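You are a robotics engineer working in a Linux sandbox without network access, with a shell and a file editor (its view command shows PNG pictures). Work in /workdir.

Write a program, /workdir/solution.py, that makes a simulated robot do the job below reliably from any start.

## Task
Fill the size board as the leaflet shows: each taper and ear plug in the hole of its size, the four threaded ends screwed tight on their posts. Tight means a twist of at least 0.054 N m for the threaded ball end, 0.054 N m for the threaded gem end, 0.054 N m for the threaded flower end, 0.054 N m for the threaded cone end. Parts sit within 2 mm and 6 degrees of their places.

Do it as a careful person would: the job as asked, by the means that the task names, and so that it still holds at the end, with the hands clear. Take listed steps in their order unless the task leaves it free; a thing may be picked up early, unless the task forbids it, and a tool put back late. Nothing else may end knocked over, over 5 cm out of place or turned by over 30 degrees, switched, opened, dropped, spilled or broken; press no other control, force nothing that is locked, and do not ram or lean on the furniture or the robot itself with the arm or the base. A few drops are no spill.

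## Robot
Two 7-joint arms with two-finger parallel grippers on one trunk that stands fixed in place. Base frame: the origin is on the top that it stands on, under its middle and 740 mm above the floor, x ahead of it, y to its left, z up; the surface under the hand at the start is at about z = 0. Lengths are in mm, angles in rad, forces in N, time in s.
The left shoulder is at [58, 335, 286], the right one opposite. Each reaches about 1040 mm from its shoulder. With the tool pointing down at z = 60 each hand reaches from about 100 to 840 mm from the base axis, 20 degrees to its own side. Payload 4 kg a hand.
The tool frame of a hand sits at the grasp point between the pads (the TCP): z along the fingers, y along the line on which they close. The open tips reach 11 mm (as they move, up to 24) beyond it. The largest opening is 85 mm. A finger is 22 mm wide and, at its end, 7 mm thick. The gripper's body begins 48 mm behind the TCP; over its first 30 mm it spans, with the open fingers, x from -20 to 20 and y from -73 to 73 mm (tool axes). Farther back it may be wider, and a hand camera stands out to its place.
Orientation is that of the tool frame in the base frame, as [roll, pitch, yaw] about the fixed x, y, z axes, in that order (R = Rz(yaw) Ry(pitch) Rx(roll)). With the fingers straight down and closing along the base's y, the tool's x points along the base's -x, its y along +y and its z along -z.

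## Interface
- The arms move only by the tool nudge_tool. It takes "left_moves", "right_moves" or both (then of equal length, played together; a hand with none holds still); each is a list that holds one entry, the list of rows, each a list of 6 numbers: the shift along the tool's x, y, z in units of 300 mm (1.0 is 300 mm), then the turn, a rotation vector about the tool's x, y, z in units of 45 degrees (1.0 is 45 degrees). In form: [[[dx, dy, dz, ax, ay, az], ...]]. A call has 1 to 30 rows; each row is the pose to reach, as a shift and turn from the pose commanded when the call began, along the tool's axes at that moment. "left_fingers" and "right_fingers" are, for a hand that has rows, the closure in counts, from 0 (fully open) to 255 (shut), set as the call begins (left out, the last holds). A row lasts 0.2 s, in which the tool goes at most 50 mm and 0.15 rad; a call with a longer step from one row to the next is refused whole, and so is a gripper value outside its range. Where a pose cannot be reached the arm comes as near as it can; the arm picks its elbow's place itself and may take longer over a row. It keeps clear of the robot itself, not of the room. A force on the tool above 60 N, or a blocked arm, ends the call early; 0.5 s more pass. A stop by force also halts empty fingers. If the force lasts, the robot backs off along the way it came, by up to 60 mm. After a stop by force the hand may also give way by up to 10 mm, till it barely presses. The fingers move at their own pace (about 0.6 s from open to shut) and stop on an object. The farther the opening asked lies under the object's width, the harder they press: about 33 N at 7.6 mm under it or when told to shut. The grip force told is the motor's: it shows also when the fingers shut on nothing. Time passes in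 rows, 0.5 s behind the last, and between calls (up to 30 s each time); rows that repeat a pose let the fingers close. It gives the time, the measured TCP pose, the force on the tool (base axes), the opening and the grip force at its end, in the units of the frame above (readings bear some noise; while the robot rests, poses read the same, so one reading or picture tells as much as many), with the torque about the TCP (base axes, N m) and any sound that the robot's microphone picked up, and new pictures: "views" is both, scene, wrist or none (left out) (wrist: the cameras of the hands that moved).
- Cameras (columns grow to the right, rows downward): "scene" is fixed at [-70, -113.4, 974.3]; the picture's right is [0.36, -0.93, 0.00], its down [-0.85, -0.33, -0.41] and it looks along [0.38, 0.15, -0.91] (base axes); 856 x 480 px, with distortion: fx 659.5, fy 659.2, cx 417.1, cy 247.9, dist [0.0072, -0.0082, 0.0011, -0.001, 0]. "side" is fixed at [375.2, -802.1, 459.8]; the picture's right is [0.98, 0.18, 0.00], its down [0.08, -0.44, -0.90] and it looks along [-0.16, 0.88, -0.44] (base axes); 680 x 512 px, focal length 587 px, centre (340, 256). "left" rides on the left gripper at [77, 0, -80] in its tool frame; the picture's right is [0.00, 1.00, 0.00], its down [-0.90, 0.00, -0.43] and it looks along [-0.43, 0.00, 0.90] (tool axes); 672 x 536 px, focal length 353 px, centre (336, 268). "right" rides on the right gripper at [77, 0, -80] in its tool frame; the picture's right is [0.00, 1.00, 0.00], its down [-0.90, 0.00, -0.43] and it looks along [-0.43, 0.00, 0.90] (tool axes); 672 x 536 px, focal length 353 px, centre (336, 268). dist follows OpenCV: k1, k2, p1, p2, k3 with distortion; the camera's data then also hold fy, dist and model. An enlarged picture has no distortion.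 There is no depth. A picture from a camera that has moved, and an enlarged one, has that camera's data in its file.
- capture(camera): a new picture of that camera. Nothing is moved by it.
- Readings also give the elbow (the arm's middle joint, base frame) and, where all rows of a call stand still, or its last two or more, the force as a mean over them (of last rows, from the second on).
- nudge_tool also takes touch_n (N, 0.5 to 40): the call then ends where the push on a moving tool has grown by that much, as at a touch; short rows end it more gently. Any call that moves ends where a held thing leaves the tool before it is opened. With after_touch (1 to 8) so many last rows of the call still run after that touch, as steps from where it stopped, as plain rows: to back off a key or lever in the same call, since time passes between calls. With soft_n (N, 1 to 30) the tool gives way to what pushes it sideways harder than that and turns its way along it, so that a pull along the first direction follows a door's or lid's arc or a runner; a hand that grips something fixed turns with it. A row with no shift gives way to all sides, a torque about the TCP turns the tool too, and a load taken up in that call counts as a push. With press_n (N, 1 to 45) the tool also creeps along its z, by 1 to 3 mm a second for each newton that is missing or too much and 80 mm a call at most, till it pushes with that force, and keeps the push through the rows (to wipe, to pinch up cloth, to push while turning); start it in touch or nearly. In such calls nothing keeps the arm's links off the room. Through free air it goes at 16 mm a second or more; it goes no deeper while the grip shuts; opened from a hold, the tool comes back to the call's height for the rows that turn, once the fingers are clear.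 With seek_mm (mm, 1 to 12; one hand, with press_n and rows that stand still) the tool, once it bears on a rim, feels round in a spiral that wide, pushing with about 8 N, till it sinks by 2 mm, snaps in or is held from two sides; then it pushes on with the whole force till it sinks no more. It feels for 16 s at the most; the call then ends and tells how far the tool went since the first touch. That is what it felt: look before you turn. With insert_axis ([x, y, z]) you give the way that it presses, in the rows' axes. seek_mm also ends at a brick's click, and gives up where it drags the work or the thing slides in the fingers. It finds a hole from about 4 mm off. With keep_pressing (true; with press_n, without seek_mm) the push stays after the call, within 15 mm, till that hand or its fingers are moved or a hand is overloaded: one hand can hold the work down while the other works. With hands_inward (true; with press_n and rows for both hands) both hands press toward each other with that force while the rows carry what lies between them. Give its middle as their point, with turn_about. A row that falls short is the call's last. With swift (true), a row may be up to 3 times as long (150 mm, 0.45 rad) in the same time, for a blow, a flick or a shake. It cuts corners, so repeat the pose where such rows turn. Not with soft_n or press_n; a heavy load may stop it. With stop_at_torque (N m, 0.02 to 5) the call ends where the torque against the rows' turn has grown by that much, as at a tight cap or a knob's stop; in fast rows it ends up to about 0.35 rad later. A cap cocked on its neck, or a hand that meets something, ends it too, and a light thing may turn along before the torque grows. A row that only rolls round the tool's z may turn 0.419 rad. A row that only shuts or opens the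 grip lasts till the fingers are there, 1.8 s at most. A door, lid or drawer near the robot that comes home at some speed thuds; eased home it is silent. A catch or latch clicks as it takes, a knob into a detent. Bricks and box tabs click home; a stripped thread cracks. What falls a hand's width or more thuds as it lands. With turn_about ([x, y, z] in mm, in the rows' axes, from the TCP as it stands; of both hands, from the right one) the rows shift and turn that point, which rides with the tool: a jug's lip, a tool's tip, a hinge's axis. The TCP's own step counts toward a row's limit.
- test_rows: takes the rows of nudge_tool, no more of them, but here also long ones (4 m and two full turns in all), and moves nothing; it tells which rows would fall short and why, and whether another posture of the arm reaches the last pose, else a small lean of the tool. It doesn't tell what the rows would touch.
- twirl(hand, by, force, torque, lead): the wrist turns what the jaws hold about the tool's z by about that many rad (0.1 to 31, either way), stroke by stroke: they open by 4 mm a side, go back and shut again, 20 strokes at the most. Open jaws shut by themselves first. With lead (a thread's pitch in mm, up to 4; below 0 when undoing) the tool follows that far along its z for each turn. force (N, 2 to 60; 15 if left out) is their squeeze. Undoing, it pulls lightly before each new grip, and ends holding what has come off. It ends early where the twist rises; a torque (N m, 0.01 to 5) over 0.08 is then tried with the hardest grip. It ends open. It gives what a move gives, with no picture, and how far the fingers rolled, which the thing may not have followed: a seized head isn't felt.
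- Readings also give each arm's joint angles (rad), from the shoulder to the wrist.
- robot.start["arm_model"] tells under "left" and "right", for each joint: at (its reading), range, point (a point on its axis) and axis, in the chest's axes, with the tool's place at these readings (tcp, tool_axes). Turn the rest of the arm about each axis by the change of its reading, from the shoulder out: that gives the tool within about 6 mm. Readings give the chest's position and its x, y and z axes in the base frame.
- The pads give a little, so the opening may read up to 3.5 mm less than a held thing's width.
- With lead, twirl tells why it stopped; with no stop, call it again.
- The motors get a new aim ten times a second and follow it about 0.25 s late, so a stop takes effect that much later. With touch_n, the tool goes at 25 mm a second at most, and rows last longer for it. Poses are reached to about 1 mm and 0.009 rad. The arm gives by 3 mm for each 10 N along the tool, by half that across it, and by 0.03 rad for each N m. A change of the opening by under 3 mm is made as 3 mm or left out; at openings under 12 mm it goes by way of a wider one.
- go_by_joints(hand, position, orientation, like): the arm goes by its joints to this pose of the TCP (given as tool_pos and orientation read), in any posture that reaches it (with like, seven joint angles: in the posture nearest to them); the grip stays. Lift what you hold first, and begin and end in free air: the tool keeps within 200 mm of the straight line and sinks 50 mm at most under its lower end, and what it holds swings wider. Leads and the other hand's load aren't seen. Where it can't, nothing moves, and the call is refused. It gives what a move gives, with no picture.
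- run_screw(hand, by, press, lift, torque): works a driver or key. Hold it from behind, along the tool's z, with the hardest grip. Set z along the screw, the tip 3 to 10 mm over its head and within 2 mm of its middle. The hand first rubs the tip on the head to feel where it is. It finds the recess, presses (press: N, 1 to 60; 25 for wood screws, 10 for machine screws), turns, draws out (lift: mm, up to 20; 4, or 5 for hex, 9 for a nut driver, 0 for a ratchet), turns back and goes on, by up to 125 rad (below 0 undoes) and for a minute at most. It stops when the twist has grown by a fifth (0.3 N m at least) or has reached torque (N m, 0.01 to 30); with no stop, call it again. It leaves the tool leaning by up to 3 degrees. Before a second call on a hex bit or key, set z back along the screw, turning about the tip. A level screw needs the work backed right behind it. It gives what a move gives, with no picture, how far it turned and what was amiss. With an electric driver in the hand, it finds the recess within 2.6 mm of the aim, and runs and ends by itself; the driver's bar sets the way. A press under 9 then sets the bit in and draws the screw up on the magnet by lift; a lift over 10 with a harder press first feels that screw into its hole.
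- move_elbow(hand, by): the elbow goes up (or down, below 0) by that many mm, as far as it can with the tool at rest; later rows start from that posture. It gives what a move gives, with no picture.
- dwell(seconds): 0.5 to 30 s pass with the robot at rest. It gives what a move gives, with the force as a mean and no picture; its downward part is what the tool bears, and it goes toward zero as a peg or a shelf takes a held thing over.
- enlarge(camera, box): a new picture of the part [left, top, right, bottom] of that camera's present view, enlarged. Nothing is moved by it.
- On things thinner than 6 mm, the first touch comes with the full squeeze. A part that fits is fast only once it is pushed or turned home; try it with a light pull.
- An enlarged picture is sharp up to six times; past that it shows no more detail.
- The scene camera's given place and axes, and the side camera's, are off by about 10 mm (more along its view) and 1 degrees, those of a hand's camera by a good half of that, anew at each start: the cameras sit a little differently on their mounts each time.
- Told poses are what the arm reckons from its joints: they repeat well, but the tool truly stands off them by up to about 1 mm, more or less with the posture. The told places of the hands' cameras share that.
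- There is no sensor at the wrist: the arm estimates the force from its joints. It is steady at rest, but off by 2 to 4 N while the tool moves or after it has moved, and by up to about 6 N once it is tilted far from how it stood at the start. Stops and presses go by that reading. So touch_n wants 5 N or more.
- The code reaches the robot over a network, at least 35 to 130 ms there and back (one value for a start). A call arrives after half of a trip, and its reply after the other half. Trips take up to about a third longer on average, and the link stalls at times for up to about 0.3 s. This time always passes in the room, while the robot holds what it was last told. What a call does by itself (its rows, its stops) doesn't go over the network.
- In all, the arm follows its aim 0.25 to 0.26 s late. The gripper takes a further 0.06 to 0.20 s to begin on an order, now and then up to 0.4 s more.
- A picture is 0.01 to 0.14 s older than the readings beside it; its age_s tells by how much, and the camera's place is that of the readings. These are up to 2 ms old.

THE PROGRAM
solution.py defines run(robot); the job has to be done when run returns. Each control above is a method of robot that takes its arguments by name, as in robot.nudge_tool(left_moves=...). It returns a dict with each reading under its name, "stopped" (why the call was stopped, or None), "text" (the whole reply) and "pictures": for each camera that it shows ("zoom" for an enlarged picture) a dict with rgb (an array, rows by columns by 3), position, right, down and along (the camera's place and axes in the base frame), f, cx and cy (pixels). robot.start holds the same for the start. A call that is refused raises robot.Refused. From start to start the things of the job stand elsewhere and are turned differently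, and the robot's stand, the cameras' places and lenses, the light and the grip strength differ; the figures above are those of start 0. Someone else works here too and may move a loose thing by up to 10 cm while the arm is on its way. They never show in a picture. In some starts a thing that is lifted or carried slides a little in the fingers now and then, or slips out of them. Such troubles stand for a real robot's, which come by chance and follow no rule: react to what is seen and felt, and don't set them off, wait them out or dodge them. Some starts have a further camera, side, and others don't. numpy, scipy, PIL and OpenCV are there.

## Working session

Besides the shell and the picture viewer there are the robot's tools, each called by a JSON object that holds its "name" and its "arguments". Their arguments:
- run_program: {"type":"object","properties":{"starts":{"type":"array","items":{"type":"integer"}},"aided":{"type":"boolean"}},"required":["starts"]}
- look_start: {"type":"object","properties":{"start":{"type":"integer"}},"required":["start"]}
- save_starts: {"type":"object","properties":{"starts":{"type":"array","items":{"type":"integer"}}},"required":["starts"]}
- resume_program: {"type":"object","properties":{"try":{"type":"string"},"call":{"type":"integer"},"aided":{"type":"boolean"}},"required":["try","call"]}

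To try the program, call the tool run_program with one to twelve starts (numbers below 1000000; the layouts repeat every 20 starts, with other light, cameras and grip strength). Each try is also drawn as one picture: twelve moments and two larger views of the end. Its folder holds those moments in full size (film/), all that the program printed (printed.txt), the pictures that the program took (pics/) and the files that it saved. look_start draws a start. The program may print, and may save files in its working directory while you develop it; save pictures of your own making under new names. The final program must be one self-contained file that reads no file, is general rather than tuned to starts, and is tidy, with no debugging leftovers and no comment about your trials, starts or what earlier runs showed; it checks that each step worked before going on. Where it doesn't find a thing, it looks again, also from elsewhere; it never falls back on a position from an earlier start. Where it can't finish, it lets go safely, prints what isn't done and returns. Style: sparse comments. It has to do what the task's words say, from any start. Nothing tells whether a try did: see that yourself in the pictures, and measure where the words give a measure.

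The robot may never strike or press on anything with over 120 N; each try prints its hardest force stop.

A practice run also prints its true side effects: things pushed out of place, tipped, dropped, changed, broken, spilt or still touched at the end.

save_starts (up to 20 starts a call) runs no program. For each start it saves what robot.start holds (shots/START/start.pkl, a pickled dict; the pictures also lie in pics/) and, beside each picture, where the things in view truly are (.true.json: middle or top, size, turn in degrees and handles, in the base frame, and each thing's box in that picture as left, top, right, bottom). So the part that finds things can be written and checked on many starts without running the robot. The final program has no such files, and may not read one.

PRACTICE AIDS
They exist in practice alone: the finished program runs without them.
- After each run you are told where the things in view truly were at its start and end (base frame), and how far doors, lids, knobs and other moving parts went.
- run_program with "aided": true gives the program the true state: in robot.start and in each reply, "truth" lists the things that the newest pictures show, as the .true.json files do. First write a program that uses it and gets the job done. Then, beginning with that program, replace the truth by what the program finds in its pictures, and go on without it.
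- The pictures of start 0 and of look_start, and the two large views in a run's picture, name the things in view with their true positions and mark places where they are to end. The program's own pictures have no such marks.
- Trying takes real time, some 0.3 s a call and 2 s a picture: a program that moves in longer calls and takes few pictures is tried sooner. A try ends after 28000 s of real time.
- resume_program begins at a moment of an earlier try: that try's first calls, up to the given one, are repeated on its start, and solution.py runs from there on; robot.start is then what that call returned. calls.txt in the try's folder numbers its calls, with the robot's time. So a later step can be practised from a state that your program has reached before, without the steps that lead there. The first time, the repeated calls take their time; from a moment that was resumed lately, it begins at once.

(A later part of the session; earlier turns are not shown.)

```bash
cd /workdir; cat src/55_room.py src/60_find.py
```

```text
# ---------------------------------------------------------------- the table and what stands on it

CELL = 2.5
MAP_X, MAP_Y = np.arange(-200, 900, CELL), np.arange(-1000, 1000, CELL)
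FAR = 3000


def map_cell(point):
    return np.searchsorted(MAP_Y[:-1], point[1]), np.searchsorted(MAP_X[:-1], point[0])


def table_map(views, z, hiding=()):
    """The shares of wood, dark and pale at each place of a level, and whether any view shows wood there."""
    grid = np.stack([*np.meshgrid(MAP_X, MAP_Y), np.full((len(MAP_Y), len(MAP_X)), z)], -1)
    total, wood = np.zeros(grid.shape, np.float32), np.zeros(grid.shape[:2], bool)
    for view in views:
        pixels = view.project(grid).astype(np.float32)
        seen = view.within(pixels, view.clear(hiding))
        surfaces = cv2.remap(view.surfaces(), pixels, None, cv2.INTER_LINEAR) * seen[..., None]
        total += surfaces
        wood |= cv2.blur(surfaces[..., 0], (3, 3)) > 0.7
    return *np.moveaxis(total / np.maximum(total.sum(-1, keepdims=True), 1e-3), -1, 0), wood


def match_pattern(patches, yaws, area):
    """Where in an area a pattern of rectangles (map, range of x, range of |y|) lies best: its pose and score."""
    i, j, w, h = cv2.boundingRect(area.astype(np.uint8))
    reach = int(max(np.hypot(np.abs(xs).max(), ys[1]) for _, xs, ys in patches) / CELL) + 1
    offsets = np.stack(np.meshgrid(*[np.arange(-reach, reach + 1) * CELL] * 2), -1)
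    best = (None, -np.inf)
    for yaw in yaws:
        x, y = np.moveaxis(offsets @ turn(EZ, yaw)[:2, :2], -1, 0)
        scores = []
        for layer, xs, ys in patches:
            kernel = ((x >= xs[0]) & (x <= xs[1]) & (np.abs(y) >= ys[0]) & (np.abs(y) <= ys[1])).astype(np.float32)
            scores.append(cv2.filter2D(layer[j:j + h, i:i + w].astype(np.float32), -1, kernel / kernel.sum()))
        _, top, _, at = cv2.minMaxLoc(0.7 * np.mean(scores, 0) + 0.3 * np.min(scores, 0))
        if top > best[1]:
            best = (flat_pose(MAP_X[i + at[0]], MAP_Y[j + at[1]], yaw), top)
    return best


def match_turned(patches, span, area):
    pose, _ = match_pattern(patches, np.arange(-span, span, 10) * DEG, area)
    return match_pattern(patches, np.arctan2(pose.R[1, 0], pose.R[0, 0]) + np.arange(-5, 6) * DEG, area)


def slab(pose, size, margin=0.0):
    x, y, top = size
    return box(pose, [-x - margin, -y - margin, -10], [x + margin, y + margin, top])


class Room:
    """What is known of the walls and of the things on the table."""

    def __init__(self, arms):
        links = np.vstack([p + r[:, None] for p, r in (arm.chain.link_spheres(arm.q) for arm in arms)])
        # Until the walls are seen, the arms keep to the space that they span already.
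        self.back = max(arm.pose.p[0] for arm in arms) + 190
        self.left = max(links[:, 1].max() + 30, arms[0].chain.shoulder[1] + 130)
        self.ground = min(arm.pose.p[2] for arm in arms) - 30
        self.right = self.leaflet = self.board = self.rack = self.pad = self.wood = self.table = None
        self.parts = leaflet_parts()

    def walls(self):
        return [box(ORIGIN, [-FAR, -FAR, -200], [FAR, FAR, self.ground]),
                box(ORIGIN, [self.back - 5, -FAR, 0], [FAR, FAR, FAR]),
                box(ORIGIN, [-FAR, self.left - 5, 0], [FAR, FAR, FAR]),
                box(ORIGIN, [self.back - 105, -FAR, 225], [FAR, FAR, 420])]  # goods on the wall's hooks

    def leaflet_solids(self):
        if self.leaflet is None:
            return []
        w, depth, height = LEAFLET
        face = self.leaflet @ Pose(-5 * EX, turn(EY, 28 * DEG))
        return [box(face, [0, -w - 8, 0], [90, w + 8, height + 45]),
                box(self.leaflet, [-5, -w - 8, 0], [depth, w + 8, 8])]

    def board_solids(self):
        if self.board is None:
            return []
        w = BOARD_HALF_WIDTH
        posts = [cylinder(self.board.apply(p.seat * [1, 1, 0]), self.board.apply(p.seat + 6 * EZ), POST_RADIUS)
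                 for p in self.parts if p.family == "end" and not p.done]
        return posts + [box(self.board, [a, -w, -10], [b, w, top]) for a, b, top in BOARD_STEPS]

    def tray_solids(self, margin=2.0):
        return [slab(pose, size, margin) for pose, size in ((self.rack, RACK), (self.pad, PAD)) if pose is not None]

    def part_solids(self, but=None):
        return [s for p in self.parts if p is not but and p.pose is not None for s in p.solids(p.pose)]

    def solids(self, but=None):
        return self.walls() + self.leaflet_solids() + self.board_solids() + self.tray_solids() + self.part_solids(but)

    def floor(self, points):
        """The height of what lies under each point: the table, the pad, the rack or the board."""
        height = np.zeros(points.shape[:-1])
        slabs = [(pose, -x, x, y, top) for pose, (x, y, top) in ((self.pad, PAD), (self.rack, RACK)) if pose is not None]
        for pose, front, back, side, top in slabs + [(self.board, a, b, BOARD_HALF_WIDTH, z) for a, b, z in BOARD_STEPS]:
            x, y, _ = np.moveaxis(pose.inverse().apply(points), -1, 0)
            height = np.where((x > front) & (x < back) & (np.abs(y) < side), top, height)
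        return height

    def doubt(self, part, pose, floor):
        """What speaks against a part resting so: an unusual tilt, or another floor under it."""
        beneath = self.floor(pose.apply(part.middle) + 3 * np.vstack([circle(8), EZ]))
        return 0.15 * np.mean(beneath != floor) + 0.04 * (pose.axis[2] < -0.5) + 0.01 * (pose.axis[2] < 0.9)

    def screens(self, part):
        """What could be taken for the part: the parts on the board, and for a black one the board and the holes."""
        screens = [s for p in self.parts if p.done for s in p.solids(p.pose)]
        if part.colour is BLACK:
            screens += self.board_solids() + ([] if self.rack is None else [slab(self.rack, RACK)])
        return screens

    def on_table(self, point):
        return self.table[map_cell(point)]

    def on_wood(self, point):
        return self.wood[map_cell(point)]

    def seat(self, part):
        return self.board @ Pose(part.seat, np.eye(3))

    def at_seat(self, part):
        return norm((part.pose.p - self.seat(part).p) / [3, 3, 4]) < 1 and part.pose.axis[2] > 0.98

    def move_board(self, pose):
        self.board = pose
        for part in self.parts:
            if part.done:
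                part.pose = self.seat(part)

    def pending(self):
        return [part for part in self.parts if not part.done]

    def map_walls(self, views):
        """Finds the table's top, the walls at its far and left edges, and the leaflet."""
        _, _, pale, wood = table_map(views, 0)
        _, labels, stats, _ = cv2.connectedComponentsWithStats(cv2.dilate(wood.astype(np.uint8), np.ones((15, 15))))
        wood = wood & (labels == 1 + stats[1:, cv2.CC_STAT_AREA].argmax())
        xs, ys = MAP_X[wood.sum(0) * CELL > 70], MAP_Y[wood.sum(1) * CELL > 100]
        table = ((MAP_X >= xs[0]) & (MAP_X <= xs[-1])) & ((MAP_Y >= ys[0]) & (MAP_Y <= ys[-1]))[:, None]
        w, depth, _ = LEAFLET
        patches = [(pale, (2, 20), (0, w - 3)), (~wood, (20, depth - 20), (0, w - 3)), (wood, (-20, -2), (0, w)),
                   (wood, (0, 60), (w + 3, w + 25)), (~wood, (3, 60), (w - 25, w - 3))]
        leaflet, score = match_turned(patches, 40, table)
        if score < 0.6:
            raise Setback("the leaflet isn't found")
        self.wood, self.table, self.leaflet = wood, table, leaflet
        self.back, self.left, self.right, self.ground = xs[-1], ys[-1], ys[0], min(self.ground, TALLEST)

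    def map_board(self, views):
        (front, back, _), (step, _, z), _ = BOARD_STEPS
        wood, dark, pale, _ = table_map(views, z, self.leaflet_solids())
        w = BOARD_HALF_WIDTH
        patches = [(dark, (front + 3, step - 3), (0, w)), (pale, (step + 3, step + 25), (0, w)),
                   (pale, (step + 25, back - 3), (0, w)), (1 - dark, (front - 25, front - 5), (0, w)),
                   (1 - dark, (front, step), (w + 4, w + 24)), (dark, (front + 3, step - 3), (w - 24, w - 4))]
        board, score = match_turned(patches, 180, self.table)
        if score < 0.6:
            raise Setback("the board isn't found")
        self.move_board(board)

    def map_trays(self, views):
        self.pad = self.rack = None
        for name, (x, y, top), border in (("pad", PAD, 5), ("rack", RACK, 0)):
            _, dark, pale, _ = table_map(views, top, self.leaflet_solids() + self.board_solids() + self.tray_solids())
            grey, x, y = (dark + pale) * self.table, x - border, y - border
            patches = [(grey, (-x, x), (0, y)), (grey, (-x, x), (y - 10, y)), (1 - grey, (-x, x), (y + 1, y + 11)),
                       (grey, (-x, 10 - x), (0, y)), (1 - grey, (-x - 11, -x - 1), (0, y)),
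                       (grey, (x - 10, x), (0, y)), (1 - grey, (x + 1, x + 11), (0, y))]
            pose, score = match_turned(patches, 90, self.table)
            setattr(self, name, pose if score > 0.62 else None)
# ---------------------------------------------------------------- finding and measuring a part

PIXELS_PER_MM = 3.0
DIRECTIONS = 8
CREDIBLE = 0.38  # the score from which a match counts
Sighting = namedtuple("Sighting", "score pose floor")


def hull_outline(pixels, points, spacing):
    """Evenly spaced points on the outline of a convex cloud, their outward normals, and the outline's sides."""
    corners = cv2.convexHull(pixels.astype(np.float32), returnPoints=False)[:, 0]
    corners = np.r_[corners, corners[0]]
    sides = np.diff(pixels[corners], axis=0)
    normals = unit(sides[:, ::-1] * [1, -1])
    run = np.r_[0, np.cumsum(norm(sides))]
    at = np.linspace(0, run[-1], int(run[-1] / spacing) + 3, endpoint=False)
    side = np.searchsorted(run, at, "right") - 1
    share = ((at - run[side]) / np.maximum(np.diff(run), 1e-9)[side])[:, None]
    spots = points[corners[side]] * (1 - share) + points[corners[side + 1]] * share
    return spots, normals[side], (normals, (normals * pixels[corners[:-1]]).sum(1))


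def outside_by(hulls, pixels):
    gaps = [(pixels @ normals.T - levels).max(-1) for _, _, (normals, levels) in hulls]
    return np.min(gaps + [np.full(len(pixels), np.inf)], 0)


class PartSight:
    """The surroundings of a part in one view, made ready to match the part's outline and colour."""

    def __init__(self, view, part, point, held=False):
        self.part = part
        self.view = view.patch(point, part.height + 50, PIXELS_PER_MM)
        self.centre, self.clear = self.view.centre, self.view.shown | held
        self.colour = self.view.likeness(part.colour)
        tones = self.view.smooth(0.8) / 255
        shade = cv2.GaussianBlur(tones.mean(-1), (0, 0), 2.5)[..., None] + 0.3 * view.level
        self.image = np.dstack([tones ** 1.6 / view.level ** 1.6, 0.25 * self.colour])
        dx, dy = (np.dstack([cv2.Sobel(tones, cv2.CV_32F, *d) / shade, cv2.Sobel(0.25 * self.colour, cv2.CV_32F, *d)])
                  for d in ((1, 0), (0, 1)))
        slopes = np.array([norm(c * dx + s * dy) for c, s, _ in circle(2 * DIRECTIONS)[:DIRECTIONS]], np.float32)
        across = np.maximum(slopes - 0.6 * np.roll(slopes, DIRECTIONS // 2, 0) - 0.05, 0)
        grow = cv2.getStructuringElement(cv2.MORPH_ELLIPSE, (2 * int(part.ragged * PIXELS_PER_MM) + 1,) * 2)
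        edges = [cv2.dilate(a / (a + 0.2), grow) for a in across]
        self.maps = np.where(self.clear, edges + [self.colour], 0.25).astype(np.float32)

    def outline(self, pose, floor):
        """The part's visible edges (points, normals, raggedness), and pixels that should and shouldn't have its colour."""
        part, view = self.part, self.view
        hulls = [hull_outline(view.project(pose.apply(cloud)), cloud, PIXELS_PER_MM) for cloud in part.clouds]
        eye = pose.inverse().apply(view.eye.p)[2]
        edges, inner, outer = [], [], []
        for k, (spots, ways, _) in enumerate(hulls):
            low, high = part.pieces[k][[0, -1], 0]
            nearer = [hull for j, hull in enumerate(hulls) if j > k and eye > high or j < k and eye < low]
            alike = [hull for j, hull in enumerate(hulls) if j != k and j in part.painted and k in part.painted]
            pixels, shown = view.project(pose.apply(spots)), pose.apply(spots)[:, 2] > floor - 1
            seam = (outside_by(alike, pixels) < -0.5) & (np.abs(spots[:, 2] - part.pieces[1][0, 0]) < 1)
            ragged = part.ragged * (k == 1)
            edges.append(np.c_[spots, ways, np.full(len(spots), ragged)][shown & ~seam & (outside_by(nearer, pixels) > -0.5)])
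            middle = view.project(pose.apply(spots * [0, 0, 1]))
            inside = np.vstack([(middle + t * (pixels - middle))[shown][::2] for t in (0.35, 0.75)])
            (inner if k in part.painted else outer).append(inside[outside_by(nearer, inside) > 0])
            if k in part.painted:
                ring = (pixels + (1.2 + ragged) * PIXELS_PER_MM * ways)[shown]
                outer.append(ring[outside_by(alike, ring) > PIXELS_PER_MM])
        edges = np.vstack(edges)
        return edges[:, :3], edges[:, 3:5], edges[:, 5], np.vstack(inner), np.vstack(outer)

    def scores(self, pose, floor, reach=0):
        """How well the part in this pose matches, for each shift in the picture up to reach pixels."""
        points, normals, _, inner, outer = self.outline(pose, floor)
        channels = np.rint(np.arctan2(normals[:, 1], normals[:, 0]) / np.pi * DIRECTIONS).astype(int) % DIRECTIONS
        windows = np.lib.stride_tricks.sliding_window_view(self.maps, (2 * reach + 1,) * 2, (1, 2))

        def mean(channel, pixels):
            x, y = np.clip(np.rint(pixels).astype(int) - reach, 0, windows.shape[1] - 1).T
            return windows[channel, y, x].sum(0) / max(len(x), 8)

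        colour = mean(DIRECTIONS, inner) - mean(DIRECTIONS, outer)
        return np.sqrt(mean(channels, self.view.project(pose.apply(points))) * np.maximum(colour, 0))

    def slip(self, by):
        """Allows for an error of the camera's place, in mm along the picture's axes."""
        self.view.centre = self.centre + PIXELS_PER_MM * by

    def search(self, pose, floor, reach):
        """The best score within reach mm in the picture, and the shift to it in pixels."""
        self.slip(0)
        reach = int(reach * PIXELS_PER_MM)
        _, score, _, at = cv2.minMaxLoc(cv2.GaussianBlur(self.scores(pose, floor, reach), (3, 3), 0))
        return score, np.array(at) - reach

    def match(self, pose, floor, reach, plane=EZ):
        """Shifts the pose within a plane to where it matches best."""
        score, shift = self.search(pose, floor, reach)
        middle, eye = pose.apply(self.part.middle), self.view.eye.p
        ray = self.view.ray(self.view.project(middle) + shift)
        return Sighting(score, pose.shifted(eye + ray * ((middle - eye) @ plane) / (ray @ plane) - middle), floor)

    def measure(self, pose, floor, reach):
        points, normals, ragged = self.outline(pose, floor)[:3]
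        pixels = self.view.project(pose.apply(points))
        offsets, strength = edge_offsets(self.image, pixels, normals, (reach + ragged) * PIXELS_PER_MM)
        found = self.view.within(pixels, self.clear) & (strength > 0.02)
        self.points, self.normals = points[found], normals[found]
        self.pixels = (pixels + offsets[:, None] * normals)[found]
        self.weights = (np.sqrt(np.abs(strength) / (np.abs(strength) + 0.08)) / (1 + 3 * ragged))[found]

    def misses(self, pose):
        gaps = ((self.view.project(pose.apply(self.points)) - self.pixels) * self.normals).sum(1)
        return self.weights * gaps / PIXELS_PER_MM


def fit_part(sights, pose, floor, leeway, axes=np.eye(3), slack=0.0):
    """Refines a pose. leeway: how far it may shift (mm) and turn (degrees) along axes; slack: how far views may differ."""
    part = sights[0].part
    middle = pose.apply(part.middle)
    slips = [sight.search(pose, floor, slack)[1] / PIXELS_PER_MM for sight in sights] if slack else []
    x, leeway = np.r_[np.zeros(6), np.ravel(slips)], np.r_[leeway, [0.7] * 2 * len(slips)]

    def unpack(x):
        for sight, by in zip(sights, x[6:].reshape(-1, 2)):
            sight.slip(by)
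        frame = from_rotvec(axes @ x[3:6] * DEG) @ pose.R
        return Pose(middle + axes @ x[:3] - frame @ part.middle, frame)

    def misses(x):
        fitted = unpack(x)
        return np.concatenate([sight.misses(fitted) for sight in sights] + [np.repeat(0.2 * x / leeway, 6)])

    for reach in (1.6, 1.0, 0.7):
        for sight in sights:
            sight.measure(unpack(x), floor, reach)
        x = least_squares(misses, x, loss="soft_l1", f_scale=0.2, x_scale=np.minimum(leeway, 3), max_nfev=6).x
    fitted = unpack(x)
    score = np.mean([sight.scores(fitted, floor)[0, 0] for sight in sights])
    return Sighting(score - 0.03 * np.sum(x[6:] ** 2) / len(sights), fitted, floor)


def colour_spots(view, part, room, near=None):
    """The middles of the blobs in the picture that have the part's colour and about its size."""
    likeness = view.likeness(part.colour) * view.clear(room.leaflet_solids() + room.screens(part))
    scale = view.scale(view.on_level(view.size / 2, 10))
    _, labels, stats, middles = cv2.connectedComponentsWithStats(
        (cv2.GaussianBlur(likeness, (0, 0), 1.5 * scale) > 0.35).astype(np.uint8))
    area = stats[1:, cv2.CC_STAT_AREA] / scale ** 2
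    spots = [middles[1 + k] for k in np.argsort(-area) if 40 < area[k] < 5 * part.height * part.radius + 400]
    places = [view.on_level(spot, 10) for spot in spots]
    return [spot for spot, place in zip(spots, places)
            if room.on_table(place) and (near is None or norm(view.project(near) - spot) < 25 * scale)][:4]


def resting_poses(view, part, room, spot):
    """The ways in which the part could rest, given that it shows at this pixel, with the floor round it."""
    seat = room.seat(part)
    if norm(view.on_level(spot, seat.apply(part.middle)[2]) - seat.apply(part.middle)) < 12:
        yield [seat], float(room.floor(seat.p))
    for floor in sorted({0, PAD[2], RACK[2], *(step[2] for step in BOARD_STEPS)}):
        sunk = [(SUNK[floor], 0)] if floor in SUNK else []
        for level, tilt in [(floor, tilt) for tilt in part.rests] + sunk:
            rise = part.resting(np.zeros(3), tilt, 0).apply(part.middle)[2]
            place = view.on_level(spot, level + rise) - rise * EZ
            if floor in room.floor(place + 7 * np.vstack([circle(8), EZ])):
                count = 1 if abs(np.sin(tilt)) < 0.1 else 36 if part.family == "taper" else 24
                yield [part.resting(place, tilt, h) for h in np.arange(count) * 2 * np.pi / count], floor


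def guesses(view, part, room, spot):
    """The resting poses that may explain a blob in one view."""
    sight = PartSight(view, part, view.on_level(spot, room.floor(view.on_level(spot, 15)) + part.height / 3))
    matches = []
    for poses, floor in resting_poses(view, part, room, spot):
        found = sorted((sight.match(pose, floor, 4 + part.height / 8) for pose in poses), key=lambda m: -m.score)
        for _ in range(3):
            matches += found[:1]
            found = [m for m in found if m.pose.axis @ found[0].pose.axis < 0.8]
    least = max([0.3] + [m.score - 0.2 for m in matches])
    return [m for m in matches if m.score > least]


class Witnesses:
    """Judges poses of a part by the views that show them best."""

    def __init__(self, views, part, room):
        self.views, self.part, self.room, self.sights = views, part, room, {}

    def of(self, pose):
        middle = pose.apply(self.part.middle)
        around = middle + self.part.radius * circle(6)
        seeing = [view for view in self.views if view.within(view.project(around), view.shown).all()]
        cell = tuple(np.rint(middle / 12))
        for view in sorted(seeing, key=lambda v: -v.scale(middle))[:3]:
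            if (view, cell) not in self.sights:
                self.sights[view, cell] = PartSight(view, self.part, middle)
            yield self.sights[view, cell]

    def glance(self, guess):
        scores = [sight.search(guess.pose, guess.floor, 4)[0] for sight in self.of(guess.pose)]
        return np.mean(scores or [0]) - self.room.doubt(self.part, guess.pose, guess.floor)

    def judge(self, guess):
        sights = list(self.of(guess.pose))
        wobble = 0.1 if abs(guess.pose.p[2] - guess.floor) < 0.1 else 0.7
        fit = fit_part(sights, guess.pose, guess.floor, [30, 30, 0.2, wobble, wobble, 30], slack=4)
        return fit._replace(score=fit.score - self.room.doubt(self.part, fit.pose, fit.floor) - 0.1 * (len(sights) == 1))


def find_part(views, part, room, near=None):
    """The sightings of a part, one for each place where its colour shows, best first."""
    witnesses, found = Witnesses(views, part, room), []
    for view in views:
        for spot in colour_spots(view, part, room, near):
            ray = unit(view.ray(spot))
            known = [norm(np.cross(ray, s.pose.apply(part.middle) - view.eye.p)) < 12 for s in found]
            if sum(known) < 2:
                ranked = sorted(((witnesses.glance(g), g) for g in guesses(view, part, room, spot)), key=lambda r: -r[0])
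                fits = [witnesses.judge(g) for score, g in ranked[:3] if score > max(0.3, ranked[0][0] - 0.1)]
                found += sorted(fits, key=lambda fit: -fit.score)[:1]
    sightings = []
    for fit in sorted(found, key=lambda fit: -fit.score):
        if not any(overlap(part, fit.pose, part, s.pose) for s in sightings):
            sightings.append(fit)
    return sightings


def overlap(part, pose, other, other_pose):
    return clearance(other.solids(other_pose), pose.apply(part.spheres()[:, :3])).min() < part.radius / 3


def take_stock(views, parts, room):
    """Gives each of these parts the place in the views that suits all best, or none."""
    sightings = [(s, k) for k, part in enumerate(parts) for s in find_part(views, part, room) if s.score > CREDIBLE]
    places, chosen = [], {}
    for sighting, k in sorted(sightings, key=lambda pair: -pair[0].score):
        same = [j for j, (pose, i) in enumerate(places) if overlap(parts[k], sighting.pose, parts[i], pose)]
        if not same:
            places.append((sighting.pose, k))
        chosen.setdefault((k, same[0] if same else len(places) - 1), sighting)
    scores = np.zeros((len(parts), len(places) + len(parts)))
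    for pair, sighting in chosen.items():
        scores[pair] = sighting.score - CREDIBLE
    for pair in zip(*linear_sum_assignment(scores, maximize=True)):
        _, parts[pair[0]].pose, parts[pair[0]].floor = chosen.get(pair, (0, None, 0))
```

```bash
cd /workdir; cat src/70_plan.py src/80_scout.py
```

```text
# ---------------------------------------------------------------- choosing a grasp and where to put the part

YAWS = turn(EZ, np.arange(0, 360, 15) * DEG)
HOVER = 100.0
GOALS = {"board": 0, "standing": 100, "lying": 200}
RELEASE = {"board": 9, "standing": 18, "lying": 18}  # how much wider than the part the fingers open

# hold: the tool in the part's frame; pitch: the part's tilt when it is put down; back: the length of the approach.
Grasp = namedtuple("Grasp", "price goal hold pitch back")
Move = namedtuple("Move", "cost arm q pose")
Plan = namedtuple("Plan", "cost grasp opening pick put")


def hold_pose(part, angle, tips):
    """The tool, turned from the part's axis by angle about its y, with the middle of the fingertips at tips."""
    frame = turn(EY, angle) @ DOWN
    return Pose(tips - tip_reach(2 * part.radius) * frame[..., 2], frame)


def finger_gap(part, hold, pitch):
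    """The gap between the fingertips and the floor while the held part touches it at this pitch."""
    corners = hold.apply([[x, 0, tip_reach(2 * part.radius)] for x in (PAD_HALF_WIDTH, -PAD_HALF_WIDTH)])
    return (corners @ turn(EY, pitch)[2]).min(-1) + part.sag(pitch)


def grasps(part):
    """Ways to hold the part in the plane of its axis, each with what it can be put down as; cheapest first."""
    tilt = angle_between(part.pose.axis, EZ)
    pitch, sunk = (tilt, 0) if tilt > 25 * DEG else (0, max(part.floor - part.pose.p[2], 0))
    low, high = part.waist if tilt < 140 * DEG else (1, part.pieces[0][-1, 0] - 3)
    angle, x, z = (a.ravel() for a in np.meshgrid(np.arange(-55, 56, 5) * DEG - pitch, np.arange(-12, 13, 1.5),
                                                  np.arange(low - 16, high + 10)))
    angle, x, z = np.r_[0, angle], np.r_[0, x], np.r_[max(part.tips, sunk + 1.5), z]
    holds = hold_pose(part, angle, np.c_[x, 0 * x, z])
    tip, waist = tip_reach(2 * part.radius), holds.inverse().apply(np.outer(np.linspace(low, high, 9), EZ))
    depth = np.min([PAD_HALF_WIDTH - np.abs(waist[..., 0]), tip - waist[..., 2], 25 - tip + waist[..., 2]], 0).max(1)
    inside = tip - holds.inverse().apply(np.vstack(part.clouds)[::24])[..., 2].min(1)

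    def strain(pitch, sunk=0):
        gap, slope = finger_gap(part, holds, pitch) - sunk, np.arccos(np.cos(angle + pitch)) / DEG
        price = 0.8 * np.maximum(1.5 - gap, 0) + 0.01 * slope + 0.06 * np.maximum(slope - 35, 0)
        return np.where((gap > 0.4) & (slope < 56), price, np.inf)

    grip = np.where((depth > 1.8) & (inside < 62), 0.8 * np.maximum(4.5 - depth, 0) - 0.02 * depth, np.inf)
    grip += strain(pitch, sunk)
    found = [(0, "board", 0, 0)] * bool(pitch == 0 and depth[0] > 1.8)
    safe = min(0.63 * np.arctan(part.profile[0, 1] / (0.48 * part.height)), 20 * DEG)
    leans = np.linspace(-safe, safe, 7)  # let go at such a lean, it drops on to its foot
    for goal, puts, extras in (("standing", leans, 0.05 * np.abs(leans) / DEG),
                               ("lying", part.rests[1] * np.array([1, -1]), [0, 0])):
        prices = np.array([GOALS[goal] + grip + strain(put) + extra for put, extra in zip(puts, extras)])
        price, kept = prices.min(0), {}
        for k in np.argsort(price)[:np.isfinite(price).sum()]:
            others = kept.setdefault(angle[k], [])
            if len(others) < (5 if pitch else 1) and all(norm(holds.p[k] - p) > 3.5 for p in others):
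                others.append(holds.p[k])
                found.append((price[k], goal, k, puts[prices[:, k].argmin()]))
    return [Grasp(price, goal, holds.pick(k), put, inside[k] + 25) for price, goal, k, put in found]


def way_gap(arm, poses, shifts, spheres, solids, floor):
    """The hand's least gap to what stands above the floor, in these poses moved by shifts; below 0 if it hits the floor."""
    centres = poses.apply(spheres[:, :3])
    higher = [s for s in solids if s.pose.p[2] + np.abs(s.pose.R[2]) @ s.half > floor + 1]
    gap = np.min([arm.hand_gap(poses.shifted(shift), higher, spheres, 15) for shift in shifts], 0)
    return np.where((centres[..., 2] - spheres[:, 3]).min(-1) > floor - 0.3, gap, -1.0)


def gap_price(gap):
    return np.where(gap > 0.3, 0.25 * np.maximum(6 - gap, 0) + 0.05 * (15 - gap), np.inf)


def cheapest(arm, poses, price, solids, then=()):
    """The best move to one of these poses, from which the arm can go on to the poses in then."""
    order = np.argsort(price)[:90]
    q, cost = arm.postures(poses.pick(order), solids, arm.q, [later.pick(order) for later in then])
    best = np.argmin(cost + price[order])
    return Move(cost[best] + price[order[best]], arm, q[best], poses.pick(order[best]))


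class Planner:
    """Plans the next transfer of a part: to its seat if it can be, else to a free spot from which it is easier."""

    def __init__(self, room, arms, part):
        self.room, self.arms, self.part = room, arms, part
        self.solids = {arm: room.solids(part) + arm.own_solids(arm.other.home.q) for arm in arms}
        self.upright = hold_pose(part, 0, part.tips * EZ)
        self.finishers = [arm for arm in arms if np.isfinite(self.to_board(arm, self.upright).cost)]

    def to_board(self, arm, hold):
        part, board = self.part, self.room.board
        poses = board @ Pose(np.tile(part.seat, (len(YAWS), 1)), YAWS) @ hold
        shifts, spheres = np.outer([0, 8, 20, 40, 70], EZ), hand_spheres(2 * part.radius + RELEASE["board"])
        price = gap_price(way_gap(arm, poses, shifts, spheres, self.solids[arm], part.seat[2]))
        eyes, seat = poses.apply(arm.camera.mount.p[None])[:, 0] + 20 * EZ, board.apply(part.seat)
        sight = seat + 15 * EZ + np.linspace(0.1, 1, 12)[:, None] * (eyes - seat)[:, None]
        price += 0.1 * (15 - clearance(self.room.part_solids(part), sight, 0, 15).min(1))
        if part.colour is BLACK:
            price += 1.5 * (1 + YAWS[:, 0, 0])  # seen against the table, not against the board's black front
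        return cheapest(arm, poses.shifted((HOVER - part.seat[2]) * EZ), price, self.solids[arm], [poses])

    def spots(self, near):
        """Free places on the bare table from which the part could go to the board, with their prices."""
        x, y = (a.ravel() for a in np.meshgrid(np.arange(100, 520, 30.0), np.arange(-480, 480, 30.0)))
        spots = np.c_[x, y, 0 * x]
        gap = clearance(self.solids[self.arms[0]][1:], spots + 3 * EZ, 0, 110)
        awkward = np.min([np.abs(norm(spots[:, :2] - arm.chain.shoulder[:2]) - 460) for arm in self.finishers], 0)
        bare = [self.room.on_wood(spot) for spot in spots]
        price = (110 - gap) / 30 + np.maximum(awkward - 100, 0) / 25 + norm(spots - near) / 400
        good = (gap > 40) & (awkward < 190) & bare
        return spots[good], price[good]

    def to_table(self, arm, grasp):
        spots, price = self.spots(arm.pose.p if self.part.pose is None else self.part.centre)
        chosen = np.repeat(np.argsort(price)[:40], len(YAWS[::2]))
        frames = np.resize(YAWS[::2], (len(chosen), 3, 3)) @ turn(EY, grasp.pitch)
        poses = Pose(spots[chosen] + self.part.sag(grasp.pitch) * EZ, frames) @ grasp.hold
        away = -grasp.back * poses.axis
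        shifts = [0 * away, away / 2, away, 30 * EZ]
        spheres = hand_spheres(2 * self.part.radius + RELEASE[grasp.goal])
        price = price[chosen] + gap_price(way_gap(arm, poses, shifts, spheres, self.solids[arm], 0))
        price += np.abs(norm(poses.apply([[0, 0, -300]])[:, 0, :2] - arm.chain.shoulder[:2]) - 470) / 200
        return cheapest(arm, poses.shifted(30 * EZ), price, self.solids[arm], [poses, poses.shifted(away)])

    def picks(self, grasp, opening):
        """The best moves to where the approach to this grasp begins, for each arm and side of the camera."""
        part = self.part
        tilt, heading = angle_between(part.pose.axis, EZ), np.arctan2(part.pose.axis[1], part.pose.axis[0])
        lying = 25 * DEG < tilt < 170 * DEG
        frames = turn(EZ, heading) @ turn(EY, tilt) @ (YAWS[:1] if lying else YAWS)
        for flip in (0, np.pi) if lying else (0,):
            held = grasp._replace(hold=grasp.hold @ flat_pose(0, 0, flip))
            poses = Pose(np.tile(part.pose.p, (len(frames), 1)), frames) @ held.hold
            away = -grasp.back * poses.axis
            shifts = [away * share for share in (0, 0.12, 0.3, 0.6, 1)] + [(part.floor - part.pose.p[2] + 10) * EZ]
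            tried = sum(3 * np.exp(-norm(poses.p - t.p) / 8 - norm(poses.R[:, :, 1] - t.R[:, 1]) / 0.5)
                        for t in part.failed_grasps)
            for arm in self.finishers if grasp.goal == "board" else self.arms:
                price = gap_price(way_gap(arm, poses, shifts, hand_spheres(opening), self.solids[arm], part.floor))
                if np.isfinite(price).any():
                    pick = cheapest(arm, poses.shifted(away), price + tried, self.solids[arm], [poses])
                    yield Plan(grasp.price + pick.cost + 8 / (opening - 2 * part.radius), held, opening, pick, None)

    def plan(self):
        plans = []
        for grasp in grasps(self.part):
            if len(plans) > 4 or plans and grasp.price > plans[0].grasp.price + 2:
                break
            options = [plan for margin in (14, 7) for plan in self.picks(grasp, 2 * self.part.radius + margin)]
            for plan in sorted((plan for plan in options if np.isfinite(plan.cost)), key=lambda plan: plan.cost):
                put = self.put(plan.pick.arm, plan.grasp)
                if np.isfinite(put.cost):
                    plans.append(plan._replace(cost=plan.cost + put.cost, put=put))
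                    break
        if not plans:
            raise Setback(f"no grasp gets at the {self.part.name}")
        return min(plans, key=lambda plan: plan.cost)

    def put(self, arm, grasp):
        return self.to_board(arm, grasp.hold) if grasp.goal == "board" else self.to_table(arm, grasp)
# ---------------------------------------------------------------- looking round

def tool_frames(yaws, pitches, rolls=(0,)):
    yaw, pitch, roll = (a.ravel() * DEG for a in np.meshgrid(yaws, pitches, rolls))
    return turn(EZ, yaw) @ turn(EY, pitch) @ turn(EX, roll) @ DOWN


GAZE_FRAMES = tool_frames(np.arange(0, 360, 22.5), (-35, -20, -5, 10, 25, 40), (0, 25, -25))


def side_of(arm):
    return np.sign(arm.chain.shoulder[1])


class Scout:
    """Moves the hands through free air and finds things with their cameras."""

    def __init__(self, robot):
        self.rig = Rig(robot)
        self.arms = list(self.rig.arms.values())
        self.room = Room(self.arms)
        self.overviews, self.surveys = [], 0

    def obstacles(self, arm):
        """What an arm has to keep clear of once the other is parked."""
        return self.room.solids() + arm.own_solids(arm.other.home and arm.other.home.q)

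    def best_move(self, arm, poses, price, solids=None):
        solids = solids or self.obstacles(arm)
        spheres = np.vstack([hand_spheres(arm.width), arm.load])
        return cheapest(arm, poses, np.where(arm.hand_gap(poses, solids, spheres, 20) < 12, np.inf, price), solids)

    def go(self, move):
        if not np.isfinite(move.cost):
            raise Setback("no arm gets there")
        if move is not move.arm.home:
            self.park(move.arm.other)
        move.arm.travel(move.q, move.pose, self.room.solids())

    def park(self, arm):
        if arm.home and np.abs(arm.q - arm.home.q).max() > 0.3:
            self.go(arm.home)

    def standby(self, arm, sideways, keen, ahead):
        """A high place for the hand, as far out to its side as there is room, up to so many mm."""
        y, yaw = (a.ravel() for a in np.meshgrid(np.arange(sideways, 150, -30.0), (0, 25 * DEG, -25 * DEG)))
        poses = Pose(side_of(arm) * np.outer(y, EY) + [ahead, 0, 400], turn(EZ, yaw) @ DOWN)
        return self.best_move(arm, poses, keen * (sideways - y) / 30 + 0.4 * np.abs(yaw), self.room.solids() + MAST)

    def gaze(self, arm, target, distance, slant=15, shun=(), bearing=None):
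        """The best move that shows the target from this far, if it can be from none of the places in shun."""
        ray = GAZE_FRAMES @ arm.camera.mount.R @ unit(np.array([0, -0.1, 1]))
        eyes = target - distance * ray
        poses = Pose(eyes - GAZE_FRAMES @ arm.camera.mount.p, GAZE_FRAMES)
        price = np.abs(np.arccos(-ray[:, 2]) / DEG - slant) / 25 + np.abs(GAZE_FRAMES[:, 2, 1])
        for eye in shun:
            price += np.maximum(45 - np.arccos(np.clip(ray @ unit(target - eye), -1, 1)) / DEG, 0) / 10
        if bearing is not None:
            price += 2 * (1 + GAZE_FRAMES[:, :, 0] @ turn(EZ, bearing * DEG)[:, 0])
        sight = target - np.linspace(30, distance, 12)[:, None] * ray[:, None]
        screens = [s for s in self.obstacles(arm)[1:] + [arm.chain.column] if norm(s.pose.p - target) > 25]
        price += 0.4 * np.maximum(14 - clearance(screens, sight, 0, 14).min(1), 0)
        return self.best_move(arm, poses, price)

    def show(self, target, distance, arms=None, **wishes):
        """Brings a hand camera to look at the target; gives its arm."""
        moves = [self.gaze(arm, target, distance, **wishes) for arm in arms or self.arms]
        move = min(moves, key=lambda m: m.cost - side_of(m.arm) * target[1] / 100)
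        self.go(move)
        return move.arm

    def find_room(self):
        """Finds the walls, the leaflet and the board from above."""
        for arm in self.arms:
            self.go(self.standby(arm, 250, 0.1, 310 + 20 * len(self.overviews)))
        for arm in self.arms:
            self.overviews.append(arm.look())
            self.overviews[-1].learn_wood()
        self.room.map_walls(self.overviews)
        self.room.map_board(self.overviews[-2:])
        for arm in self.arms:
            arm.home = self.standby(arm, 500, 0.3, 310)

    def calibrate(self, arm):
        """Finds how the camera sits on the hand, from views of the board."""
        views, room = [], self.room
        for distance, slant, bearing in ((400, 10, 180), (250, 30, 0), (250, 30, 90), (250, 30, 180), (250, 30, 270)):
            self.show(room.board.p, distance, [arm], slant=slant, bearing=bearing)
            views.append(arm.look())
        sights = [BoardSight(view, room.pending(), []) for view in views]
        board, share = fit_board(sights, room.board, 18, [arm.camera])
        print("calibration", round(share, 2), (arm.camera.told.inverse() @ arm.camera.mount).p.round(1), board.p.round(1)) #D
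        if share < 0.6:
            arm.camera.mount = arm.camera.told
            room.map_board(views[-1:])
            raise Setback("the views of the board disagree")
        arm.camera.white = np.median(np.vstack([sight.white(board) for sight in sights]), 0)
        room.move_board(board)

    def find_board(self, arm):
        self.show(self.room.board.p, 400, [arm], slant=10)
        view = arm.look()
        self.room.map_board([view])
        self.sight_board(view, 10)

    def sight_board(self, view, slack, hiding=()):
        room = self.room
        board, share = fit_board([BoardSight(view, room.pending(), room.part_solids() + list(hiding))], room.board, slack)
        print("  board", round(share, 2), (board.p - room.board.p).round(1)) #D
        if share < 0.85 or norm(board.p - room.board.p) > 2: dump("board", view, room, slack, hiding) #D
        if share < 0.45:
            raise Setback("the board isn't where it was")
        room.move_board(board)

    def survey(self):
        """Looks over the table and takes stock of the loose parts; each time from other sides, later also farther."""
        room, views, first = self.room, [], self.surveys == 0
        room.ground = TALLEST
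        rows = np.arange(min(room.left - 130, 420 if first else 600), -620 if first else max(room.right, -900), -180)
        for i, y in enumerate(rows):
            for j, x in list(enumerate((140, 380) if first else (30, 240, 450)))[::(-1) ** i]:
                target = np.array([x, y, 0.0])
                target[0] += 50 * (clearance(MAST + [arm.chain.column for arm in self.arms], target) < 30)
                bearing = 90 + 180 * (i + j) + 70 * self.surveys
                with contextlib.suppress(Setback):
                    views.append(self.show(target, 330, slant=25, bearing=bearing).look(target, 380))
        self.surveys += 1
        room.map_walls(self.overviews + views)
        room.map_trays(views)
        take_stock(views, room.pending(), room)
        room.ground = 0

    def inspect(self, part):
        """Measures how a loose part rests, from two sides. Tells whether it is there."""
        centre, views = part.centre, []
        shun = [centre + 100 * (EZ + s * part.pose.axis) for s in (1, -1)] if abs(part.pose.axis[2]) < 0.7 else []
        for _ in range(2):
            arm = self.show(centre, 220, slant=38, shun=shun + [view.eye.p for view in views])
            views.append(arm.look(centre, part.height + 80))
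        others = [p for p in self.room.parts if p is not part and p.pose is not None]
        for score, pose, floor in find_part(views, part, self.room, centre):
            if score > CREDIBLE and not any(overlap(part, pose, p, p.pose) for p in others):
                print("  seen", round(score, 2), pose.apply(part.middle).round(1), round(angle_between(pose.axis, EZ) / DEG), floor) #D
                part.pose, part.floor = pose, floor
                return True
        return False
```

```bash
cd /workdir; cat src/90_job.py; cat debug_tail.py
```

```text
# ---------------------------------------------------------------- the job

TWIST = 0.075  # N m; the ends count as tight from 0.054
LEAD = 0.7


def aligned(axis, goal):
    """The least turn that brings one direction to another."""
    return from_rotvec(unit(np.cross(axis, goal)) * angle_between(axis, goal))


def seat_error(view, part, room):
    """How far from its seat a part shows in a view; inf if it doesn't show there."""
    seat = room.seat(part)
    sight = PartSight(view, part, seat.apply(part.middle))
    score, pose, floor = sight.match(seat, room.floor(seat.p), 7)
    pose = fit_part([sight], pose, floor, [5, 5, 0.02, 0.05, 0.05, 1]).pose
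    print("  check", part.name, round(score, 2), (pose.p - seat.p).round(1)) #D
    return norm(pose.p - seat.p) if score > CREDIBLE else np.inf


class Transfer:
    """One part's way in one hand, from the approach to the release."""

    def __init__(self, scout, part):
        self.scout, self.room, self.part = scout, scout.room, part
        self.plan = Planner(self.room, scout.arms, part).plan()
        self.arm, self.grasp = self.plan.pick.arm, self.plan.grasp
        self.held = None  # the part in the tool's frame
        print("  plan", self.arm.hand, self.grasp.goal, "angle", round(angle_between(-self.grasp.hold.axis, EZ) / DEG), "pitch", round(self.grasp.pitch / DEG), "open", round(self.plan.opening), "cost", round(self.plan.cost, 1), self.plan.put.pose.p.round()) #D

    def run(self):
        try:
            seated = self.room.at_seat(self.part) and self.grasp.goal == "board"
            self.grip()
            if not seated:
                self.lift()
            if self.grasp.goal != "board":
                return self.put_down(self.plan.put)
            if not seated:
                self.insert()
            self.push_home()
        except Setback:
            self.give_up()
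            raise

    @property
    def foot(self):
        return (self.arm.pose @ self.held).p

    def holding(self):
        return 2 * self.part.pieces[0][-1, 1] - 3.5 < self.arm.width < 2 * self.part.radius + 2.5

    def slide(self, pose, **options):
        stopped = self.arm.slide(pose, **options)
        if stopped:
            raise Setback(stopped)

    def grip(self):
        arm, part = self.arm, self.part
        arm.fingers(self.plan.opening)
        self.scout.go(self.plan.pick)
        sight = PartSight(arm.look(part.centre, part.height + 55), part, part.centre)
        match = sight.match(part.pose, part.floor, 8)
        score, pose, _ = fit_part([sight], match.pose, part.floor, [5, 5, 0.02, 0.05, 0.05, 2])
        print("  near", round(score, 2), (pose.p - part.pose.p).round(1)) #D
        if score < CREDIBLE or norm(pose.p - part.pose.p) > 6:
            raise Setback(f"the {part.name} isn't where it was")
        start = pose @ part.pose.inverse() @ self.plan.pick.pose
        part.pose, goal = pose, start.shifted(self.grasp.back * start.axis)
        self.slide(start.shifted(5 * start.axis))
        arm.slide(goal, touch_n=10)
        if norm(arm.pose.p - goal.p) < 2.5:
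            arm.fingers(0)
        print("  grip", arm.width, round(2 * part.radius, 1), (arm.pose.p - goal.p).round(1)) #D
        if not self.holding():
            part.failed_grasps.append(goal)
            arm.fingers(self.plan.opening)
            arm.slide(start)
            raise Setback(f"the fingers didn't get hold of the {part.name}")
        held = arm.pose.inverse() @ pose
        frame = aligned(held.axis, unit(held.axis * [1, 0, 1])) @ held.R
        self.held, part.pose = Pose(held.apply(part.middle) * [1, 0, 1] - frame @ part.middle, frame), None
        spheres = part.spheres()
        arm.load = np.c_[self.held.apply(spheres[:, :3]), spheres[:, 3] + 2]

    def lift(self):
        arm = self.arm
        self.slide(arm.aim.shifted((max(self.part.floor - self.foot[2], 0) + 4) * EZ))
        self.slide(arm.aim.shifted(-30 * arm.aim.axis))
        self.measure_held()

    def measure_held(self):
        """Sees how the part sits in the fingers."""
        arm, part = self.arm, self.part
        if not self.holding():
            raise Setback(f"the {part.name} slipped out")
        pose = arm.pose @ self.held
        centre = pose.apply(part.middle)
        view = arm.look(centre, part.height + 45)
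        sight = PartSight(view, part, centre, held=True)
        match = sight.match(pose, -FAR, 7, arm.pose.axis)
        score, fitted, _ = fit_part([sight], match.pose, -FAR, [3, 3, 0.15, 0.5, 3, 0.5], arm.pose.R)
        new = arm.pose.inverse() @ fitted #D
        print("  held", round(score, 2), (new.p - self.held.p).round(1), (to_rotvec(new.R @ self.held.R.T) / DEG).round(1), "w", arm.width) #D
        if part.family == "end" or score < 0.6 or norm(new.p - self.held.p) > 1: dump("held", view, part, pose) #D
        if score > CREDIBLE:
            self.held = arm.pose.inverse() @ fitted

    def placed(self, foot, axis=EZ):
        """The tool's pose that brings the held part's foot there, with this axis."""
        frame = aligned(self.arm.aim.R @ self.held.axis, axis) @ self.arm.aim.R
        return Pose(foot - frame @ self.held.p, frame)

    def lower(self, goal):
        """Moves toward the goal till something is felt."""
        self.arm.slide(goal, step=2.0, touch_n=6)

    def release(self, back):
        arm = self.arm
        arm.fingers(2 * self.part.radius + RELEASE[self.grasp.goal])
        self.held, arm.load = None, arm.load[:0]
        self.slide(arm.aim.shifted(-back * arm.aim.axis))

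    def put_down(self, put):
        arm, part = self.arm, self.part
        self.scout.go(put)
        self.measure_held()
        planned = put.pose.shifted(-30 * EZ) @ self.grasp.hold.inverse()
        self.slide(self.placed(planned.p + 6 * EZ, planned.axis), touch_n=12)
        self.lower(arm.aim.shifted(-11 * EZ))
        print("  down", (self.foot - planned.p).round(1), arm.read("contact_force")) #D
        arm.slide(arm.pose.shifted(0.7 * EZ))
        heading = np.arctan2(planned.axis[1], planned.axis[0])
        tilt = 0 if self.grasp.goal == "standing" else abs(self.grasp.pitch)
        part.pose, part.floor = part.resting(planned.apply(part.middle) * [1, 1, 0], tilt, heading), 0
        part.failed_grasps.clear()
        self.release(self.grasp.back)

    def over_seat(self, height):
        return self.placed(self.room.board.apply(np.r_[self.part.seat[:2], height]))

    def sight_seat(self, slack):
        self.scout.sight_board(self.arm.look(), slack, self.part.solids(self.arm.pose @ self.held))
        self.measure_held()

    def insert(self):
        arm, part = self.arm, self.part
        self.scout.go(self.plan.put)
        try:
            self.sight_seat(15)
        except Setback:
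            if not self.holding():
                raise
            self.scout.find_board(arm)
            self.scout.go(Planner(self.room, [arm], part).put(arm, self.grasp))
            self.sight_seat(15)
        self.slide(self.over_seat(HOVER - 5))
        self.slide(self.over_seat(part.rim + 12), touch_n=12)
        self.sight_seat(3)
        self.slide(self.over_seat(part.rim + 4), touch_n=12)
        self.lower(self.over_seat(part.seat[2] - 2))
        print("  touch", (self.foot - self.room.seat(part).p).round(1), arm.read("contact_force")) #D

    def push_home(self):
        arm, part, seat = self.arm, self.part, self.room.seat(self.part)
        inside = part.rim - 2.5 if part.family == "end" else part.seat[2] + 2
        arm.press(8, rows=6)
        print("  press", (self.foot - seat.p).round(1), arm.read("contact_force")) #D
        if self.foot[2] > inside:
            arm.press(8, seek_mm=3)
            print("  seek", (self.foot - seat.p).round(1), self.scout.rig.reading["stopped"]) #D
        if self.foot[2] > inside or norm((self.foot - seat.p)[:2]) > 4:
            raise Setback(f"the {part.name} doesn't go in")
        part.pose, part.floor = seat, float(self.room.floor(seat.p))
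        if part.family == "end":
            self.screw()
        self.release(self.grasp.back)
        view = arm.look()
        with contextlib.suppress(Setback):
            self.scout.sight_board(view, 4)
        if seat_error(arm.look(part.centre, part.height + 55), part, self.room) > 2.5:
            raise Setback(f"the {part.name} doesn't sit right")
        part.pose, part.done = self.room.seat(part), True

    def screw(self):
        arm, self.held = self.arm, None
        for _ in range(4):
            reply = self.scout.rig.call("twirl", hand=arm.hand, by=25, force=18, torque=TWIST, lead=LEAD)
            arm.aim = arm.pose
            print("  twirl", reply["fingers rolled"], reply["strokes"], (arm.pose.p - self.room.seat(self.part).p).round(1), reply["stopped"]) #D
            if reply["stopped"]:
                break
        if "torque" not in (reply["stopped"] or ""):
            self.release(self.grasp.back)
            raise Setback(f"the {self.part.name} doesn't get tight")

    def give_up(self):
        """Leaves the part on the table, if it is still in the hand, and the hand in free air."""
        arm, part = self.arm, self.part
        if self.held is None:
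            return
        below = self.foot * [1, 1, 0]
        arm.slide(arm.pose.shifted(max(HOVER - self.foot[2], 0) * EZ))
        if self.holding():
            self.grasp = self.grasp._replace(goal="standing" if self.grasp.goal == "board" else self.grasp.goal)
            with contextlib.suppress(Setback):
                return self.put_down(Planner(self.room, self.scout.arms, part).put(arm, self.grasp))
        if self.held is not None and self.holding():
            self.lower(arm.pose.shifted(-self.foot[2] * EZ))
        if part.pose is None:
            part.pose = part.resting(below, 0, 0)
        self.release(10)


class Job(Scout):
    def prepare(self):
        for step in (self.find_room, *(functools.partial(self.calibrate, arm) for arm in self.arms), self.survey):
            for attempt in range(4):
                try:
                    step()
                    break
                except Setback as error:
                    print("SETBACK", error) #D
                    if attempt == 3:
                        raise

    def fit(self, part):
        for _ in range(8):
            print("PART", part.name, round(self.rig.reading["clock"])) #D
            try:
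                if part.pose is None or not self.inspect(part):
                    print("SETBACK not seen") #D
                    self.survey()
                else:
                    Transfer(self, part).run()
            except Setback as error:
                print("SETBACK", error) #D
            if part.done:
                return


def run(robot):
    job = Job(robot)
    job.prepare()
    for part in job.room.parts:
        job.fit(part)
    for arm in job.arms:
        job.park(arm)
import sys, builtins, time, gzip, pickle, os, traceback
sys.path.insert(0, "/workdir")
import lib
def _print(*a, file=None, **k):
    if file is not None: return builtins.print(*a, file=file, **k)
    for name in ("log.txt", "trace.txt"):
        with open(name, "a") as f: builtins.print(*a, file=f, **k)
    if not str(a[0]).startswith((" ", "calib", "PART")): builtins.print(*a, **k)
n = [0]
def dump(tag, *objects):
    n[0] += 1
    with gzip.open(f"dump_{n[0]:03d}_{tag}.pkl", "wb", compresslevel=1) as f: pickle.dump(objects, f)
    _print("  dump", n[0], tag)
lib.print, lib.dump = _print, dump
def run(robot):
    t = time.time(); c = time.process_time()
    try: lib.run(robot)
    except Exception: _print("CRASH", traceback.format_exc()[-900:])
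    _print("END real", round(time.time() - t), "cpu", round(time.process_time() - c))
```

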